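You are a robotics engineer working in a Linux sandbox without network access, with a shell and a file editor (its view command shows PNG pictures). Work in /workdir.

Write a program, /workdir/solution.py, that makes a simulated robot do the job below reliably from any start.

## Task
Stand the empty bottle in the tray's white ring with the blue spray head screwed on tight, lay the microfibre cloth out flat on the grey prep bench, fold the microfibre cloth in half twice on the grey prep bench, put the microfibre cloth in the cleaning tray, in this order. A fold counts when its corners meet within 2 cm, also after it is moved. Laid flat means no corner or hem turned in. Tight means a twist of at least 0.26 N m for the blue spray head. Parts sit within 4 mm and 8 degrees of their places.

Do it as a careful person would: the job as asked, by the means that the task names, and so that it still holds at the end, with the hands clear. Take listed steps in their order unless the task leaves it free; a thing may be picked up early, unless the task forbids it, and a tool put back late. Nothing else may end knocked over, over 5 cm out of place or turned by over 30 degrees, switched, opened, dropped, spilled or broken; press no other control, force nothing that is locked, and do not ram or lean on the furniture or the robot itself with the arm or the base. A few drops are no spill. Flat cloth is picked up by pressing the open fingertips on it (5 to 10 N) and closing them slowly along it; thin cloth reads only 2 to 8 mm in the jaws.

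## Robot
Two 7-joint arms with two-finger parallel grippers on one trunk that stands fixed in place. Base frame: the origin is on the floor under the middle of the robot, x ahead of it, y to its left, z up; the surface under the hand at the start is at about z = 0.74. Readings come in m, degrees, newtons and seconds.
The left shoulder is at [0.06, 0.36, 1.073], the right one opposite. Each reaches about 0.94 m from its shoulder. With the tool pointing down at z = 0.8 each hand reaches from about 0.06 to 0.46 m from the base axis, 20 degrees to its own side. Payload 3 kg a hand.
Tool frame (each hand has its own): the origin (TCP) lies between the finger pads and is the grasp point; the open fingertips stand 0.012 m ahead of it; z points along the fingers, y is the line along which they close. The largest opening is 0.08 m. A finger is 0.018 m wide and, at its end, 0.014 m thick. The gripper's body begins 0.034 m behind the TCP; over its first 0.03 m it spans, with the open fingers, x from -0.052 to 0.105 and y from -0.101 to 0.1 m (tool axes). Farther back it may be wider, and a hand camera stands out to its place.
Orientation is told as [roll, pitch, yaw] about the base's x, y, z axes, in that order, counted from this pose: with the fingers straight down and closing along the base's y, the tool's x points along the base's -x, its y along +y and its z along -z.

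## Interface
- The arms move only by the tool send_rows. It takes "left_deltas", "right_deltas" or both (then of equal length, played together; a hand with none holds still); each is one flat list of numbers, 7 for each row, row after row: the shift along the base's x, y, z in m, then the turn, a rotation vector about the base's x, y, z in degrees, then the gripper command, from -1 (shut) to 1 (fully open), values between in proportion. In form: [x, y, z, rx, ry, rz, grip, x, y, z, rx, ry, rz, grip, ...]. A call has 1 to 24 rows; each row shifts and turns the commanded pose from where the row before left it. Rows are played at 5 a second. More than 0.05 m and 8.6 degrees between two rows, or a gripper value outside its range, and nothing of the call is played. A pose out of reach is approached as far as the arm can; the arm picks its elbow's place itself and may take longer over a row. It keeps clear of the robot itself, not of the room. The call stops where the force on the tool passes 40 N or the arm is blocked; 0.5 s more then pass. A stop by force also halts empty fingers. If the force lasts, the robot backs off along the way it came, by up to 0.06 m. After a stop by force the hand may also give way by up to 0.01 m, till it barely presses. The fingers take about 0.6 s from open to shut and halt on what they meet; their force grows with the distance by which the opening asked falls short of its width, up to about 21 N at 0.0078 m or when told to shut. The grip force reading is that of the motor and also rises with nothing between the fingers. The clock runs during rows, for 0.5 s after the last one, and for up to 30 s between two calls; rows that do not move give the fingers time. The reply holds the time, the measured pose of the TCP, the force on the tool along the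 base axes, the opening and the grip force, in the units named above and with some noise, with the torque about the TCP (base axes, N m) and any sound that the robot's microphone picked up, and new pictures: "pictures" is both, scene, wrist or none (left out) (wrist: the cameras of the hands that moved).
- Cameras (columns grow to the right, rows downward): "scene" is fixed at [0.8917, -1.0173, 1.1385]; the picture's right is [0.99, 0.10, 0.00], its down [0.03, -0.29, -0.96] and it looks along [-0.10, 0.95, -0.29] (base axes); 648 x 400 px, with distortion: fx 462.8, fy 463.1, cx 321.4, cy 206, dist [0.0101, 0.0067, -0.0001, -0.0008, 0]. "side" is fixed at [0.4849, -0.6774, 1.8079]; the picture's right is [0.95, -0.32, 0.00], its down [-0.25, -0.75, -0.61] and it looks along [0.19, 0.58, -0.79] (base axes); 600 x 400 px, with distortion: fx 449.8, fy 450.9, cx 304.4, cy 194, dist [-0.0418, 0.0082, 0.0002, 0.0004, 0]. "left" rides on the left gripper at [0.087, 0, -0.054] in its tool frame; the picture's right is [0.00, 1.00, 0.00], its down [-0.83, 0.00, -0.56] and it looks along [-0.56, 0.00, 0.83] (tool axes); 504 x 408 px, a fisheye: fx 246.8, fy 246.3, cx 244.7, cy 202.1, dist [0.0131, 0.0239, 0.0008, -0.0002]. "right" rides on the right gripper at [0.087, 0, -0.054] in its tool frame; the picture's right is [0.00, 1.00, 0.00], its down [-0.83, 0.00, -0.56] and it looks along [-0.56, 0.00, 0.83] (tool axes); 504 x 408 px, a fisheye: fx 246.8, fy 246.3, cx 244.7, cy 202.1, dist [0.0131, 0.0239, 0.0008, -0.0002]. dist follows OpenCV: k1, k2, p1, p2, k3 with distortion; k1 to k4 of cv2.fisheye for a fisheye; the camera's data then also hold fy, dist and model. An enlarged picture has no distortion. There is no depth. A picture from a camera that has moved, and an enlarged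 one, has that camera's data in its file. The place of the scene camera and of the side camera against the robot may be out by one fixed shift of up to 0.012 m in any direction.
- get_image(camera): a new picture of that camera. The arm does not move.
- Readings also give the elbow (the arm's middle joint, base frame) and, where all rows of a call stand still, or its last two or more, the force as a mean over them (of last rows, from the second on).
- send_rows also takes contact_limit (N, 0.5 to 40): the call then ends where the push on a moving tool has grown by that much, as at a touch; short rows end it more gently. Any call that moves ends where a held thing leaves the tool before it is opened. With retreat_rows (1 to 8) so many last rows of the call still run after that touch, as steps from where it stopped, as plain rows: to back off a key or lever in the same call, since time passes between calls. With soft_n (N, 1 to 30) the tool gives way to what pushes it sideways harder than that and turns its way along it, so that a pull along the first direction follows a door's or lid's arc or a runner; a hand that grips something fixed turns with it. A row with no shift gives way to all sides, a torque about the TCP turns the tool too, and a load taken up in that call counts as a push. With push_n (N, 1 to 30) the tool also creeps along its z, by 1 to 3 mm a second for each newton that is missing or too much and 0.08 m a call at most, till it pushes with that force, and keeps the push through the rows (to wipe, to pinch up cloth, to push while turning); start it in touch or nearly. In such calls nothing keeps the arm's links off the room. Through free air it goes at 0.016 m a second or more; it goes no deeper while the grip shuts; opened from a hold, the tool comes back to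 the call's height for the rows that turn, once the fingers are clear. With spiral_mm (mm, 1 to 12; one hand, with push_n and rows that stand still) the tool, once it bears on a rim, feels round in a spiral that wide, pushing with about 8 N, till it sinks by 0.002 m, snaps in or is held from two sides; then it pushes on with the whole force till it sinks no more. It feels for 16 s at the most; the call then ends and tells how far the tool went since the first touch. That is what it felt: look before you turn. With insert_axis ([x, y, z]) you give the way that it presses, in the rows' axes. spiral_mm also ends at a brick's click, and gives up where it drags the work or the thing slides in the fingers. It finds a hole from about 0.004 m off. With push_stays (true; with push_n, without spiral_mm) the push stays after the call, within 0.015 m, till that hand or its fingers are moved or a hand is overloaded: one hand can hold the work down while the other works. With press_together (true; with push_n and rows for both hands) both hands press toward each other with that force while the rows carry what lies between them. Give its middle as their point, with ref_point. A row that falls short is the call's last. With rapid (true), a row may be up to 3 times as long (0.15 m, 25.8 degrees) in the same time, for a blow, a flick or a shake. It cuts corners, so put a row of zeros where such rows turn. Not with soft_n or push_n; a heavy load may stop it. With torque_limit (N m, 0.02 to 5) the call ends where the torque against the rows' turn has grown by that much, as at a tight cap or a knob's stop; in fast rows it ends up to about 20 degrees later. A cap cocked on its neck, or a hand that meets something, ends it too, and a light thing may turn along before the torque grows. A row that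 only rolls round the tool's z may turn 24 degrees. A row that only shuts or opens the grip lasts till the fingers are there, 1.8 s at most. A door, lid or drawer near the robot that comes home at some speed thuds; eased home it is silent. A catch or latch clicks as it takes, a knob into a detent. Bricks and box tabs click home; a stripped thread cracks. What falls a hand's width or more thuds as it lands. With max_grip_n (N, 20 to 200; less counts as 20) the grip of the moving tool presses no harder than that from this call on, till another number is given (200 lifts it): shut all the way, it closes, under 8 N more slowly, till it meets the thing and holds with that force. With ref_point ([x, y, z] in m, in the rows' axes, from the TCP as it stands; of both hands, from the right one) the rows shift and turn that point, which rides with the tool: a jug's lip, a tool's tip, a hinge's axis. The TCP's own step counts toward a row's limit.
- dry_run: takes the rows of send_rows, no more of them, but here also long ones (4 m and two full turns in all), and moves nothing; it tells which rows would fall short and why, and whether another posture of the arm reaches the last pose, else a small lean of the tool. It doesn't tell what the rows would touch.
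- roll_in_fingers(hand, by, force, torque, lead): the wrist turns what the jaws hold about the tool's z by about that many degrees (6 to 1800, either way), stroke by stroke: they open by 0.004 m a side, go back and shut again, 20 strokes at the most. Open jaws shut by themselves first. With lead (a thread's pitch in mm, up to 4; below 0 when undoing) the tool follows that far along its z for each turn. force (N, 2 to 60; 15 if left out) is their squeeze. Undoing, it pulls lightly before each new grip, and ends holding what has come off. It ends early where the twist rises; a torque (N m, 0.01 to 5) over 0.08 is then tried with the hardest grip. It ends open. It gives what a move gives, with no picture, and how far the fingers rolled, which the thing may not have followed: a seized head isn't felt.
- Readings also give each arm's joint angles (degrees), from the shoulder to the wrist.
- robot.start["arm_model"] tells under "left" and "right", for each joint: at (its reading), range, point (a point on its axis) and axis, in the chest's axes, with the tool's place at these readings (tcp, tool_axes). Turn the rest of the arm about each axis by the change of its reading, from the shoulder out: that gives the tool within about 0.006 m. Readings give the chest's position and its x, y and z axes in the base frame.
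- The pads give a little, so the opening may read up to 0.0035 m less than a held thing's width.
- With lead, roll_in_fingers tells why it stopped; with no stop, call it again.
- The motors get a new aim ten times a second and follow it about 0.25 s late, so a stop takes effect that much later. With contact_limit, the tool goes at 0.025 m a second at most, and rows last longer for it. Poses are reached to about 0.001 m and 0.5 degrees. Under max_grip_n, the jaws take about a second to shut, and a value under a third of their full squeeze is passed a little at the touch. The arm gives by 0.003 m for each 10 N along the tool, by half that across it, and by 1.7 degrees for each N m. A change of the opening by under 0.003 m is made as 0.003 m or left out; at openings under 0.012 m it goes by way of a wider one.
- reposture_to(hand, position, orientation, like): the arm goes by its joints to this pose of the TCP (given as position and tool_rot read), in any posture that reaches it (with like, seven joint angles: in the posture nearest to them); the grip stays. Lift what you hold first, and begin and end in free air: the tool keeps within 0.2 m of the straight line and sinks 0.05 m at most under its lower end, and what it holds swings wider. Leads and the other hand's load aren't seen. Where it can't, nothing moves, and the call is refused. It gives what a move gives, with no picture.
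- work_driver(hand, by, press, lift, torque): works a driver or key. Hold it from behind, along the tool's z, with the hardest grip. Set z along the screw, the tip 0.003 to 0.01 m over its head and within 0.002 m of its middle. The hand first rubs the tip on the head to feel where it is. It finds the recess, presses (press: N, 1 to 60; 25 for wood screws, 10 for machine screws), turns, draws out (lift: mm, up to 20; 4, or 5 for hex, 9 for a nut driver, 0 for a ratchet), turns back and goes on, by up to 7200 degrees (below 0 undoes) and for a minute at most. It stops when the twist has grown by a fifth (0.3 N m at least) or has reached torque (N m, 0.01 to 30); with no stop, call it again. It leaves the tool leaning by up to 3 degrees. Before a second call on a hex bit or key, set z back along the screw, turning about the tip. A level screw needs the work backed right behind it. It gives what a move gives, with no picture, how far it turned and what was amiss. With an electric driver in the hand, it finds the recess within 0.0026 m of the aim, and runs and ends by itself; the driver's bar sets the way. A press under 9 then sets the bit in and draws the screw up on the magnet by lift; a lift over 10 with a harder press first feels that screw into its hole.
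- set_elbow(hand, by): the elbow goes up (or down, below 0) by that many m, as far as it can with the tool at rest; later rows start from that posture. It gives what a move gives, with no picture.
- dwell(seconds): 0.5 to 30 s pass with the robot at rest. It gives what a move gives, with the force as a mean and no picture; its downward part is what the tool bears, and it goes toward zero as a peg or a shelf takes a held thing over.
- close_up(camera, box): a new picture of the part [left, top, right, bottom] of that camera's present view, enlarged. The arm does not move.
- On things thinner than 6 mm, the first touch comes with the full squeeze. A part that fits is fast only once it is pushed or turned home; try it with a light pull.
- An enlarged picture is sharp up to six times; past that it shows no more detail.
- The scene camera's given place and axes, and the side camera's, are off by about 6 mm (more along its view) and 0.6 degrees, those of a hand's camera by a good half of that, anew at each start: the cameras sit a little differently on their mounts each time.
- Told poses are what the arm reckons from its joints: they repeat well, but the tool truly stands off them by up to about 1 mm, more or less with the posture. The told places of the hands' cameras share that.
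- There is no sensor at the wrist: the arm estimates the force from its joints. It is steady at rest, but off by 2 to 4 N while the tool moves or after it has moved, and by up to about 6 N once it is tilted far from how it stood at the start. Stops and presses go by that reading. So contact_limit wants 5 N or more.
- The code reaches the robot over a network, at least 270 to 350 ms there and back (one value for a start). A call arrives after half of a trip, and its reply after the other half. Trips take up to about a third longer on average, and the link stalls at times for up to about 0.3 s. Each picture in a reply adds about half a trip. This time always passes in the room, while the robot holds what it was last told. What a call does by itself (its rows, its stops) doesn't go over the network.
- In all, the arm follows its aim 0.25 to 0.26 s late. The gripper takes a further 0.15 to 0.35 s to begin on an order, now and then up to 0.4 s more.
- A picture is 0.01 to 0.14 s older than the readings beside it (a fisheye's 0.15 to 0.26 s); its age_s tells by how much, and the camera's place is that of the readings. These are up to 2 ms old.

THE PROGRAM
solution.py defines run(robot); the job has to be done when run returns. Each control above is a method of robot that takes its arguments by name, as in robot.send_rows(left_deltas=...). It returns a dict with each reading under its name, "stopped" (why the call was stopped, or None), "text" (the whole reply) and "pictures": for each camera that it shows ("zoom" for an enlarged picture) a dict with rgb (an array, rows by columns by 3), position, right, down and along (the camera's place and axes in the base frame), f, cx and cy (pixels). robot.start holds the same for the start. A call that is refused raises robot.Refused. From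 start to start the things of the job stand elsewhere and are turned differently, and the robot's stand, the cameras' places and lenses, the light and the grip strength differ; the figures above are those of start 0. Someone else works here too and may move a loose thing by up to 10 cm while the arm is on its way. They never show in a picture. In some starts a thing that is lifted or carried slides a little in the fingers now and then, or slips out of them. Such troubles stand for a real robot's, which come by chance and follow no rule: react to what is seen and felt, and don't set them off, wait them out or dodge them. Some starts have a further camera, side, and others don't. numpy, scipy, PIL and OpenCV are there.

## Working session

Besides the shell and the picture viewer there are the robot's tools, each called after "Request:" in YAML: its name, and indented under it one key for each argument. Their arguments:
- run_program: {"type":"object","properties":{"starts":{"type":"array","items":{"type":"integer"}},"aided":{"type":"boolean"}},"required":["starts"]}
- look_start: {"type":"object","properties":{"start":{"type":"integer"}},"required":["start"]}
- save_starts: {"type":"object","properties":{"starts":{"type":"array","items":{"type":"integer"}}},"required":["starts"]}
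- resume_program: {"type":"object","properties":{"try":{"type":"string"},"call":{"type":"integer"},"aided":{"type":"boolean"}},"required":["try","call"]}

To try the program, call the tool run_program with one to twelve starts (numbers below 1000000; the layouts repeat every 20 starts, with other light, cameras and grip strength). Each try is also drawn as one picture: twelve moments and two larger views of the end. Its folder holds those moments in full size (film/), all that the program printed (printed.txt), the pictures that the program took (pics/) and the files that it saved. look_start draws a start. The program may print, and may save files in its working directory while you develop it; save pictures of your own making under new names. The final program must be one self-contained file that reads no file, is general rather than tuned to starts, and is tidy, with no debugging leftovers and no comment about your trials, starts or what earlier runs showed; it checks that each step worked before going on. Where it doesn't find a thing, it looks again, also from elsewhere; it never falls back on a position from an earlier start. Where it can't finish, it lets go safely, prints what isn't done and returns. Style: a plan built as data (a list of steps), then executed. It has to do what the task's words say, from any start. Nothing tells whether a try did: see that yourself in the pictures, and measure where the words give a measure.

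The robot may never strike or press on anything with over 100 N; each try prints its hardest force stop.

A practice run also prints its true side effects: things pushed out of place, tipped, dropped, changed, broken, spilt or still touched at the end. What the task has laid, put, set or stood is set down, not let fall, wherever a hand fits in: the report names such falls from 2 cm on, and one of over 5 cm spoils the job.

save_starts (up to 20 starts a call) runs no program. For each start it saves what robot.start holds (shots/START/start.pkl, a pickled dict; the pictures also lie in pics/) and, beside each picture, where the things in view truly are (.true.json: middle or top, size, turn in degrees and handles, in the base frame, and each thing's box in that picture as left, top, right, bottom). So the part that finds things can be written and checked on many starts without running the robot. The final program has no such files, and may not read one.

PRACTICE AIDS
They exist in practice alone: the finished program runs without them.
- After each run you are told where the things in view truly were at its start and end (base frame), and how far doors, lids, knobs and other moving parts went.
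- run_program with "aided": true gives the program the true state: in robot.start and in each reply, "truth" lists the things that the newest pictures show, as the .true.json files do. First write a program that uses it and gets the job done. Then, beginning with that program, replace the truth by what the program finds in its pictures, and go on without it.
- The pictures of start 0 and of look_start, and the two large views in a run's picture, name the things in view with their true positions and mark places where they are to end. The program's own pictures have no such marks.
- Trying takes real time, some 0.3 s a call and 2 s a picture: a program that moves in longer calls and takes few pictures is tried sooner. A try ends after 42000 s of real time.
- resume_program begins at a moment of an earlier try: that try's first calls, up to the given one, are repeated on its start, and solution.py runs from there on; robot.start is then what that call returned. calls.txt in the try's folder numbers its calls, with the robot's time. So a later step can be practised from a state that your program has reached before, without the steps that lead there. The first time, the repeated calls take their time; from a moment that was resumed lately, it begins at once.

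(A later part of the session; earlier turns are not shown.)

```bash
cd /workdir; wc -l src/*; cat src/a_geom.py src/c_body.py
```

```text
  224 src/a_geom.py
  308 src/b_see.py
  262 src/c_body.py
  398 src/d_bottle.py
  546 src/e_cloth.py
   89 src/f_plan.py
 1827 total
"""Screws the spray head on the bottle, stands it in the tray's ring, then flattens, folds and stows the cloth.

Lengths are in metres and angles in degrees, in the robot's base frame.
"""
from collections import namedtuple
from contextlib import suppress

import cv2
import numpy as np
from scipy.optimize import least_squares
from scipy.spatial.transform import Rotation

HANDS = ('left', 'right')
SHOULDER = {'left': np.array([0.06, 0.36]), 'right': np.array([0.06, -0.36])}
OWN_SIDE = {'left': np.array([0.0, 1.0]), 'right': np.array([0.0, -1.0])}
CAMERA_ON_TOOL = np.array([0.087, 0.0, -0.054])
UP = np.array([0.0, 0.0, 1.0])
BENCH = 0.74


class Trouble(Exception):
    """A step did not go as it should."""


# ---------------------------------------------------------------- geometry

def turned(vector):
    """The rotation matrix of a rotation vector."""
    return Rotation.from_rotvec(np.asarray(vector, float), degrees=True).as_matrix()


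def tool_frame(roll=0.0, pitch=0.0, yaw=0.0):
    """The tool's axes as columns, for angles as the robot tells them."""
    return Rotation.from_euler('xyz', [roll, pitch, yaw], degrees=True).as_matrix() @ np.diag([-1.0, 1.0, -1.0])


def pointing_down(yaw):
    return tool_frame(yaw=yaw)


def frame_from(z_axis, x_axis):
    z_axis = unit(z_axis)
    x_axis = unit(x_axis - z_axis * (z_axis @ x_axis))
    return np.stack([x_axis, np.cross(z_axis, x_axis), z_axis], 1)


def unit(vector):
    vector = np.asarray(vector, float)
    return vector / np.linalg.norm(vector)


def distance(a, b):
    return float(np.linalg.norm(np.asarray(a) - b))


def bearing(vector):
    return float(np.degrees(np.arctan2(vector[1], vector[0])))


def heading(angle):
    return np.array([np.cos(np.radians(angle)), np.sin(np.radians(angle))])


def leftward(vector):
    return np.array([-vector[1], vector[0]])


def at(xy, z):
    return np.array([xy[0], xy[1], z])


def nearest_turn(angle, near, period=360.0):
    """The angle, shifted by whole periods to lie nearest to another."""
    return near + (angle - near + period / 2) % period - period / 2


def circle(radius, z, count=48):
    angles = np.linspace(0, 2 * np.pi, count, endpoint=False)
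    return np.stack([radius * np.cos(angles), radius * np.sin(angles), np.full(count, z)], 1)


# ---------------------------------------------------------------- cameras

class Picture:
    """A picture with the place of its camera; the rows of `axes` are its right, down and along."""

    def __init__(self, camera, data):
        self.camera = camera
        self.rgb = without_cast(data['rgb'])
        self.told_position = self.position = np.array(data['position'], float)
        self.told_axes = self.axes = np.array([data['right'], data['down'], data['along']], float)
        self.focal = np.array([data['f'], data.get('fy', data['f'])])
        self.centre = np.array([data['cx'], data['cy']])
        self.fisheye = data.get('model') == 'fisheye'
        self.dist = np.zeros(5) if data.get('dist') is None else np.array(data['dist'], float)

    def remount(self, error):
        """Allows for a camera that sits off its told place by a shift and a turn in its own axes."""
        self.position = self.told_position + error[:3] @ self.told_axes
        self.axes = turned(error[3:]).T @ self.told_axes
        return self

    def counted_from(self, place, frame):
        """Expresses the camera's place and axes in another frame."""
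        self.position, self.axes = (self.position - place) @ frame, self.axes @ frame
        return self

    def _stretch(self, squared):
        """By how much the lens scales a radius (for a fisheye, an angle) whose square is given."""
        k = self.dist
        if self.fisheye:
            return 1 + squared * (k[0] + squared * (k[1] + squared * (k[2] + squared * k[3])))
        return 1 + squared * (k[0] + squared * (k[1] + squared * k[4]))

    def pixels(self, points):
        local = (np.asarray(points, float) - self.position) @ self.axes.T
        radius = np.linalg.norm(local[..., :2], axis=-1, keepdims=True) + 1e-12
        depth = local[..., 2:]
        spread = np.arctan2(radius, depth) if self.fisheye else radius / np.maximum(depth, 1e-3)
        return local[..., :2] / radius * spread * self._stretch(spread ** 2) * self.focal + self.centre

    def rays(self, pixels):
        flat = (np.asarray(pixels, float) - self.centre) / self.focal
        radius = np.linalg.norm(flat, axis=-1, keepdims=True) + 1e-12
        spread = radius
        for _ in range(12):
            spread = radius / self._stretch(spread ** 2)
        angle = spread if self.fisheye else np.arctan(spread)
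        return np.concatenate([flat / radius * np.sin(angle), np.cos(angle)], -1) @ self.axes

    def on_level(self, pixels, z):
        """Where the rays through these pixels come down to the height z."""
        rays = self.rays(pixels)
        return self.position[:2] + rays[..., :2] * (z - self.position[2]) / np.minimum(rays[..., 2:], -1e-3)

    def shows(self, points):
        pixels = self.pixels(points)
        return np.all((pixels > 2) & (pixels < np.array(self.rgb.shape[1::-1]) - 3), axis=-1)

    def colours(self, pixels):
        pixels = pixels.astype(np.float32)
        return cv2.remap(self.rgb, pixels[..., 0], pixels[..., 1], cv2.INTER_LINEAR)

    def pixel_size(self, point):
        return distance(point, self.position) / self.focal[0]

    def box_round(self, pixels):
        low, high = pixels.min(0), pixels.max(0)
        half = 0.6 * (high - low).max() + 6
        size = np.array(self.rgb.shape[1::-1])
        return [int(v) for v in (*np.maximum((low + high) / 2 - half, 0), *np.minimum((low + high) / 2 + half, size))]


class Chart:
    """A picture redrawn as seen from above at one height: rows run along x, columns along y."""

    def __init__(self, picture, low, high, z, cell):
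        self.low, self.cell = np.array(low, float), cell
        x, y = np.meshgrid(np.arange(low[0], high[0], cell), np.arange(low[1], high[1], cell), indexing='ij')
        points = np.stack([x, y, np.full_like(x, z)], -1)
        pixels = picture.pixels(points)
        self.rgb = picture.colours(pixels)
        self.seen = picture.shows(points)
        if picture.fisheye:
            self.seen &= clear_of_hand(picture, pixels)

    def places(self, pixels):
        return self.low + np.asarray(pixels, float)[..., ::-1] * self.cell


def clear_of_hand(picture, pixels):
    """Whether these pixels of a hand's fisheye lie inside its image circle and off the open fingers and palm."""
    across, down = np.moveaxis((pixels - picture.centre) / picture.focal, -1, 0)
    return (np.hypot(across, down) < 1.1) & (down < np.where(np.abs(across) < 0.33, 0.55, 0.23))


def without_cast(rgb):
    """The picture, smoothed a little and balanced so that its greyish parts are neutral."""
    rgb = cv2.GaussianBlur(rgb.astype(np.float32), (0, 0), 0.8)
    low, high = rgb.min(-1), rgb.max(-1)
    greyish = rgb[(low > 0.6 * high) & (low > 40) & (high < 245)]
    if len(greyish) < 100:
        return rgb
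    return rgb / np.median(greyish / greyish.mean(1, keepdims=True), axis=0)


def yellowness(rgb):
    return (rgb[..., 1] - rgb[..., 2]) / (rgb[..., 1] + rgb[..., 2] + 10)


def yellow(rgb):
    return yellowness(rgb) > 0.3


def deep_yellow(rgb):
    return yellowness(rgb) > 0.72


def pale_yellow(rgb):
    """The label's colour, which is less deep than the cloth's, away from the cloth's blurred edges."""
    cloth = cv2.morphologyEx(deep_yellow(rgb).astype(np.uint8), cv2.MORPH_OPEN, np.ones((5, 5)))
    return yellow(rgb) & (cv2.dilate(cloth, np.ones((11, 11))) == 0)


def lightness(rgb):
    return np.log(rgb.mean(-1) + 10)


def blue(rgb):
    return (rgb[..., 2] - rgb[..., 0]) / (rgb[..., 2] + rgb[..., 0] + 20) > 0.14


def joined_blue(rgb):
    """As `blue`, for a close-up, with the strips of glare between the head's parts filled in."""
    return cv2.morphologyEx(cv2.medianBlur(blue(rgb).astype(np.uint8), 5), cv2.MORPH_CLOSE, np.ones((15, 15)))


def blobs(mask, least_area, least_width=3):
    """The outlines of a mask's patches, largest first."""
    brush = cv2.getStructuringElement(cv2.MORPH_ELLIPSE, (least_width | 1,) * 2)
    mask = cv2.morphologyEx(mask.astype(np.uint8), cv2.MORPH_OPEN, brush)
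    outlines, _ = cv2.findContours(mask, cv2.RETR_EXTERNAL, cv2.CHAIN_APPROX_NONE)
    outlines = sorted(outlines, key=cv2.contourArea, reverse=True)
    return [o[:, 0].astype(np.float32) for o in outlines if cv2.contourArea(o) >= least_area]


# ---------------------------------------------------------------- the robot

# A waypoint of one hand; what is None stays as it is. `step` is the longest shift of a row on the way to it.
To = namedtuple('To', 'place frame opening rows step ramp', defaults=(None, None, None, 1, None, False))
# An upright obstacle.
Post = namedtuple('Post', 'place radius top')
OPEN, SHUT = 0.08, 0.0
WRIST_BEHIND_TOOL, TIPS_AHEAD = 0.21, 0.012
CRUISE = 1.0
# A wall shelf hangs over the back of the bench, this far behind its near edge.
SHELF_FROM_EDGE, SHELF_UNDERSIDE = 0.455, 1.385
OUT_OF_REACH = 'a pose is out of reach'
# Points on the underside of a hand in its own axes: fingers, palm, the box on its back, camera and flange.
HAND_BULK = np.array([(0, y, z) for y, z in ((0, 0.012), (0.025, 0.012), (0.05, 0.005), (0.065, -0.02))]
                     + [(x, y, -0.036) for x in (-0.018, 0.018) for y in (0.02, 0.04, 0.06, 0.08, 0.1)]
                     + [(x, 0.015, -0.048) for x in (-0.052, -0.035, 0.04, 0.06, 0.08, 0.1, 0.112)]
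                     + [(x, y, -0.11) for x, y in ((-0.05, 0.0), (-0.035, 0.035), (0.035, 0.035))])
HAND_BULK = np.concatenate([HAND_BULK, HAND_BULK * [1, -1, 1]])
# The hand and the wrist behind it as balls: middles in the hand's axes, and radii.
HAND_BALLS = np.array([(*point, 0.008) for point in HAND_BULK] + [(0, 0, -z, 0.075) for z in (0.19, 0.25, 0.31)])


def wait(rows):
    return To(rows=rows)


def grip_command(opening):
    return float(np.clip(2 * opening / OPEN - 1, -1, 1))


class Body:
    """Moves the hands through waypoints, takes pictures and keeps the newest readings."""

    def __init__(self, robot):
        self.robot = robot
        self.readings = dict(robot.start)
        self.cameras = list(robot.start['pictures'])
        self.mounts = {hand: Mount() for hand in HANDS}
        self.openings = {hand: self.width(hand) for hand in HANDS}
        self.aims = {}
        self.posts = {}
        self.shelf = np.inf

    def place(self, hand):
        return np.array(self.readings[hand + '_position'])

    def frame(self, hand):
        return tool_frame(*self.readings[hand + '_tool_rot'])

    def tips(self, hand):
        return self.place(hand) + TIPS_AHEAD * self.frame(hand)[:, 2]

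    def yaw(self, hand):
        return yaw_of(hand, *self.aim(hand))

    def width(self, hand):
        return self.readings[hand + '_width']

    def aim(self, hand):
        return self.aims.get(hand) or (self.place(hand), self.frame(hand))

    def is_at(self, hand, goal):
        place, frame = self.aim(hand)
        return (distance(place, goal.place) < 0.001 and np.allclose(frame, goal.frame, atol=0.01)
                and goal.opening in (None, self.openings[hand]))

    def clearance(self, place, frame):
        """The gap between a hand in this pose and the nearest post."""
        points = HAND_BULK @ frame.T + place
        return min((np.hypot(np.maximum(np.linalg.norm(points[:, :2] - post.place, axis=1) - post.radius, 0),
                             np.maximum(points[:, 2] - post.top, 0)).min() for post in self.posts.values()),
                   default=1.0)

    def track(self, hand, rows):
        """The poses that a hand goes through in these rows, from the present one on."""
        poses = [self.aim(hand)]
        for row in np.repeat(np.reshape(rows, (-1, 7)), 3, axis=0) / 3:
            poses.append((poses[-1][0] + row[:3], turned(row[3:6]) @ poses[-1][1]))
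        return poses

    def passes_posts(self, hand, rows):
        gaps = [self.clearance(*pose) for pose in self.track(hand, rows)]
        return min(gaps) >= min(0.008, gaps[0] - 0.001)

    def keeps_apart(self, rows):
        """Whether two hands that work side by side stay clear of each other."""
        still = np.zeros_like(next(iter(rows.values())))
        pairs = zip(*(self.track(hand, rows.get(hand, still)) for hand in HANDS))
        gaps = [room_between(*pair) if max(frame[2, 2] for _, frame in pair) < -0.7 else 1.0 for pair in pairs]
        return min(gaps) >= min(0.02, gaps[0] - 0.002)

    def raise_elbow(self, hand):
        """Brings an elbow that has swung aside, where it may be in the other arm's way, back over its arm."""
        wrist = self.place(hand) - WRIST_BEHIND_TOOL * self.frame(hand)[:, 2]
        aside = (self.readings[hand + '_elbow'][:2] - SHOULDER[hand]) @ leftward(unit(wrist[:2] - SHOULDER[hand]))
        if abs(aside) > 0.1:
            with suppress(self.robot.Refused):
                self.readings.update(self.robot.set_elbow(hand=hand, by=0.25))

    def travel(self, **goals):
        """Brings hands through free air to their goals, or near them where an arm gets no farther."""
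        def go(hands):
            routes = {hand: self._route(hand, goals[hand]) for hand in hands if not self.is_at(hand, goals[hand])}
            return routes and self.move(step=0.05, turn=15, may_stop=True, **routes)

        goals = {hand: self.clear_of_shelf(goal) for hand, goal in goals.items()}
        stop = go(goals)
        for _ in range(3):
            if stop != OUT_OF_REACH:
                break
            for hand in sorted(goals, key=lambda hand: -abs(goals[hand].place[1])):
                self.raise_elbow(hand)
                if stop := go([hand]):
                    offset = goals[hand].place[:2] - SHOULDER[hand]
                    goals[hand] = goals[hand]._replace(place=goals[hand].place + at(unit(offset), 0) * 0.02 * np.sign(0.5 - np.linalg.norm(offset)))
                    break
        if stop:
            raise Trouble(stop)

    def clear_of_shelf(self, goal):
        """The waypoint, drawn back if the wrist would reach the shelf there."""
        top = goal.place - 0.39 * goal.frame[:, 2]
        excess = max(top[0] + 0.05 - self.shelf, 0) * (top[2] + 0.015 > SHELF_UNDERSIDE)
        return goal._replace(place=goal.place - [excess, 0, 0])

    def _route(self, hand, goal):
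        """Up, across and down, over the posts if need be."""
        def above(place, frame, level):
            raised = at(place, max(level, place[2]))
            return self.clear_of_shelf(To(within_reach(hand, raised, frame), frame)).place if level > place[2] + 0.05 else raised

        here, frame = self.aim(hand)
        for floor in (0.0, CRUISE):
            level = max(here[2], goal.place[2], floor)
            route = [To(above(here, frame, min(level, CRUISE + 0.03))), goal._replace(place=above(goal.place, goal.frame, level)),
                     To(goal.place), wait(1)]
            if self.passes_posts(hand, self._rows({hand: route}, 0.05, 15)[0][hand]):
                break
        return route

    def picture(self, camera, box=None):
        if box is None:
            reply = self.robot.get_image(camera=camera)
        else:
            reply = self.robot.close_up(camera=camera, box=box)
        self.readings.update(reply)
        picture = Picture(camera, reply['pictures'][camera if box is None else 'zoom'])
        return picture.remount(self.mounts[camera].error) if camera in self.mounts else picture

    def move(self, step=0.045, turn=12.0, may_stop=False, left=None, right=None, **options):
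        """Plays both hands' waypoints in time with each other. Returns why the robot stopped early, if it did."""
        paths = {hand: [path] if isinstance(path, To) else path
                 for hand, path in zip(HANDS, (left, right)) if path}
        rows, ends = self._rows(paths, step, turn)
        if not all(self.passes_posts(hand, rows[hand]) for hand in rows):
            raise Trouble('a hand would strike the stand or the bottle')
        if not self.keeps_apart(rows):
            if may_stop:
                return OUT_OF_REACH
            raise Trouble('the hands would meet')
        if 'push_n' not in options and any(np.linalg.norm(row[:3]) > 0.0499 or np.linalg.norm(row[3:6]) > 8.55
                                           for hand in rows for row in rows[hand]):
            options['rapid'] = True
        for first in range(0, max(map(len, rows.values())), 24):
            part = {hand: rows[hand][first:first + 24] for hand in rows}
            deltas = {hand + '_deltas': np.ravel(part[hand]).tolist() for hand in part}
            reply = self.robot.send_rows(**deltas, **options)
            self.readings.update(reply)
            self.openings.update({hand: (part[hand][-1][6] + 1) * OPEN / 2 for hand in part})
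            stop = reply['stopped'] or (OUT_OF_REACH if 'out of reach' in reply['text'] else None)
            if stop:
                self.aims.clear()
                if may_stop:
                    return stop
                raise Trouble(stop)
        for hand in paths:
            self.aims[hand] = None if 'push_n' in options else ends[hand]
        return None

    def _rows(self, paths, step, turn):
        state = {hand: (*self.aim(hand), grip_command(self.openings[hand])) for hand in paths}
        rows = {hand: [] for hand in paths}
        for index in range(max(map(len, paths.values()))):
            legs, count = {}, 1
            for hand, path in paths.items():
                goal = path[index] if index < len(path) else To()
                place, frame, grip = state[hand]
                state[hand] = (place if goal.place is None else np.asarray(goal.place, float),
                               frame if goal.frame is None else goal.frame,
                               grip if goal.opening is None else grip_command(goal.opening))
                shift = state[hand][0] - place
                swing = swing_between(hand, (place, frame), state[hand][:2])
                count = max(count, goal.rows, int(np.ceil(np.linalg.norm(shift) / (goal.step or step) - 1e-6)),
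                            int(np.ceil(np.linalg.norm(swing) / turn - 1e-6)))
                legs[hand] = (np.concatenate([shift, swing]), grip if goal.ramp else state[hand][2], state[hand][2])
            for hand, (change, grip_before, grip_after) in legs.items():
                grips = np.linspace(grip_before, grip_after, count + 1)[1:]
                rows[hand] += [[*(change / count), grip] for grip in grips]
        return rows, {hand: state[hand][:2] for hand in paths}


def room_between(*poses):
    """The gap between two hands in these poses."""
    first, second = (HAND_BALLS[:, :3] @ frame.T + place for place, frame in poses)
    return (np.linalg.norm(first[:, None] - second, axis=-1) - HAND_BALLS[:, 3] - HAND_BALLS[:, 3:]).min()


def middle_yaw(hand, place):
    """The yaw at which the wrist can turn about 135 degrees either way."""
    return bearing(place[:2] - SHOULDER[hand]) + (45 if hand == 'right' else -45)


def yaw_of(hand, place, frame):
    """A hand's turn about the vertical, counted round the middle of its wrist's range."""
    return nearest_turn(bearing(-frame[:2, 0]), middle_yaw(hand, place))


def swing_between(hand, start, end):
    """The rotation vector from one pose to another, by the way round that the wrist can go."""
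    swing = Rotation.from_matrix(end[1] @ start[1].T).as_rotvec(degrees=True)
    both_down = max(start[1][2, 2], end[1][2, 2]) < -0.5
    if both_down and abs(swing[2]) > 60 and swing[2] * (yaw_of(hand, *end) - yaw_of(hand, *start)) < 0:
        swing -= 360 * unit(swing)
    return swing


def yaw_closing_along(hand, place, axis):
    """The handier of the two yaws at which the fingers close along this axis."""
    return nearest_turn(bearing(axis) + 90, middle_yaw(hand, place) + (-23 if hand == 'right' else 23), 180)


def beyond_reach(hand, wrist):
    """By how much a place of the wrist lies too far from its shoulder (below 0: too near), and in which direction."""
    offset = wrist[:2] - SHOULDER[hand]
    radius, longest = np.linalg.norm(offset), np.sqrt(0.69 ** 2 - (wrist[2] - 1.073) ** 2) + 0.085
    return max(radius - longest, 0) - max(0.34 - radius, 0), offset / radius


def leaning(hand, place, yaw, **details):
    """A waypoint with the tool pointing down, or leaning as much as it must to get there."""
    excess, way = beyond_reach(hand, place + WRIST_BEHIND_TOOL * UP)
    lean = np.degrees(np.arcsin(np.clip(excess / 0.17, -0.55, 0.55)))
    return To(place, turned(at(-leftward(way), 0) * lean) @ pointing_down(yaw), **details)


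def tilted(goal, toward, angle):
    """The waypoint with the wrist swung about the fingertips in a level direction."""
    frame = turned(at(leftward(toward), 0) * angle) @ goal.frame
    return goal._replace(place=goal.place + TIPS_AHEAD * (goal.frame - frame)[:, 2], frame=frame)


def within_reach(hand, place, frame):
    excess, way = beyond_reach(hand, place - WRIST_BEHIND_TOOL * frame[:, 2])
    return place - at(way, 0) * excess


def overlooking(hand, spot, height, yaw):
    """A waypoint that puts the hand's camera over this spot, or as near to that as the arm reaches."""
    frame = tool_frame(0, 17, yaw)
    return To(within_reach(hand, at(spot, BENCH + height) - frame @ CAMERA_ON_TOOL, frame), frame, OPEN)
```

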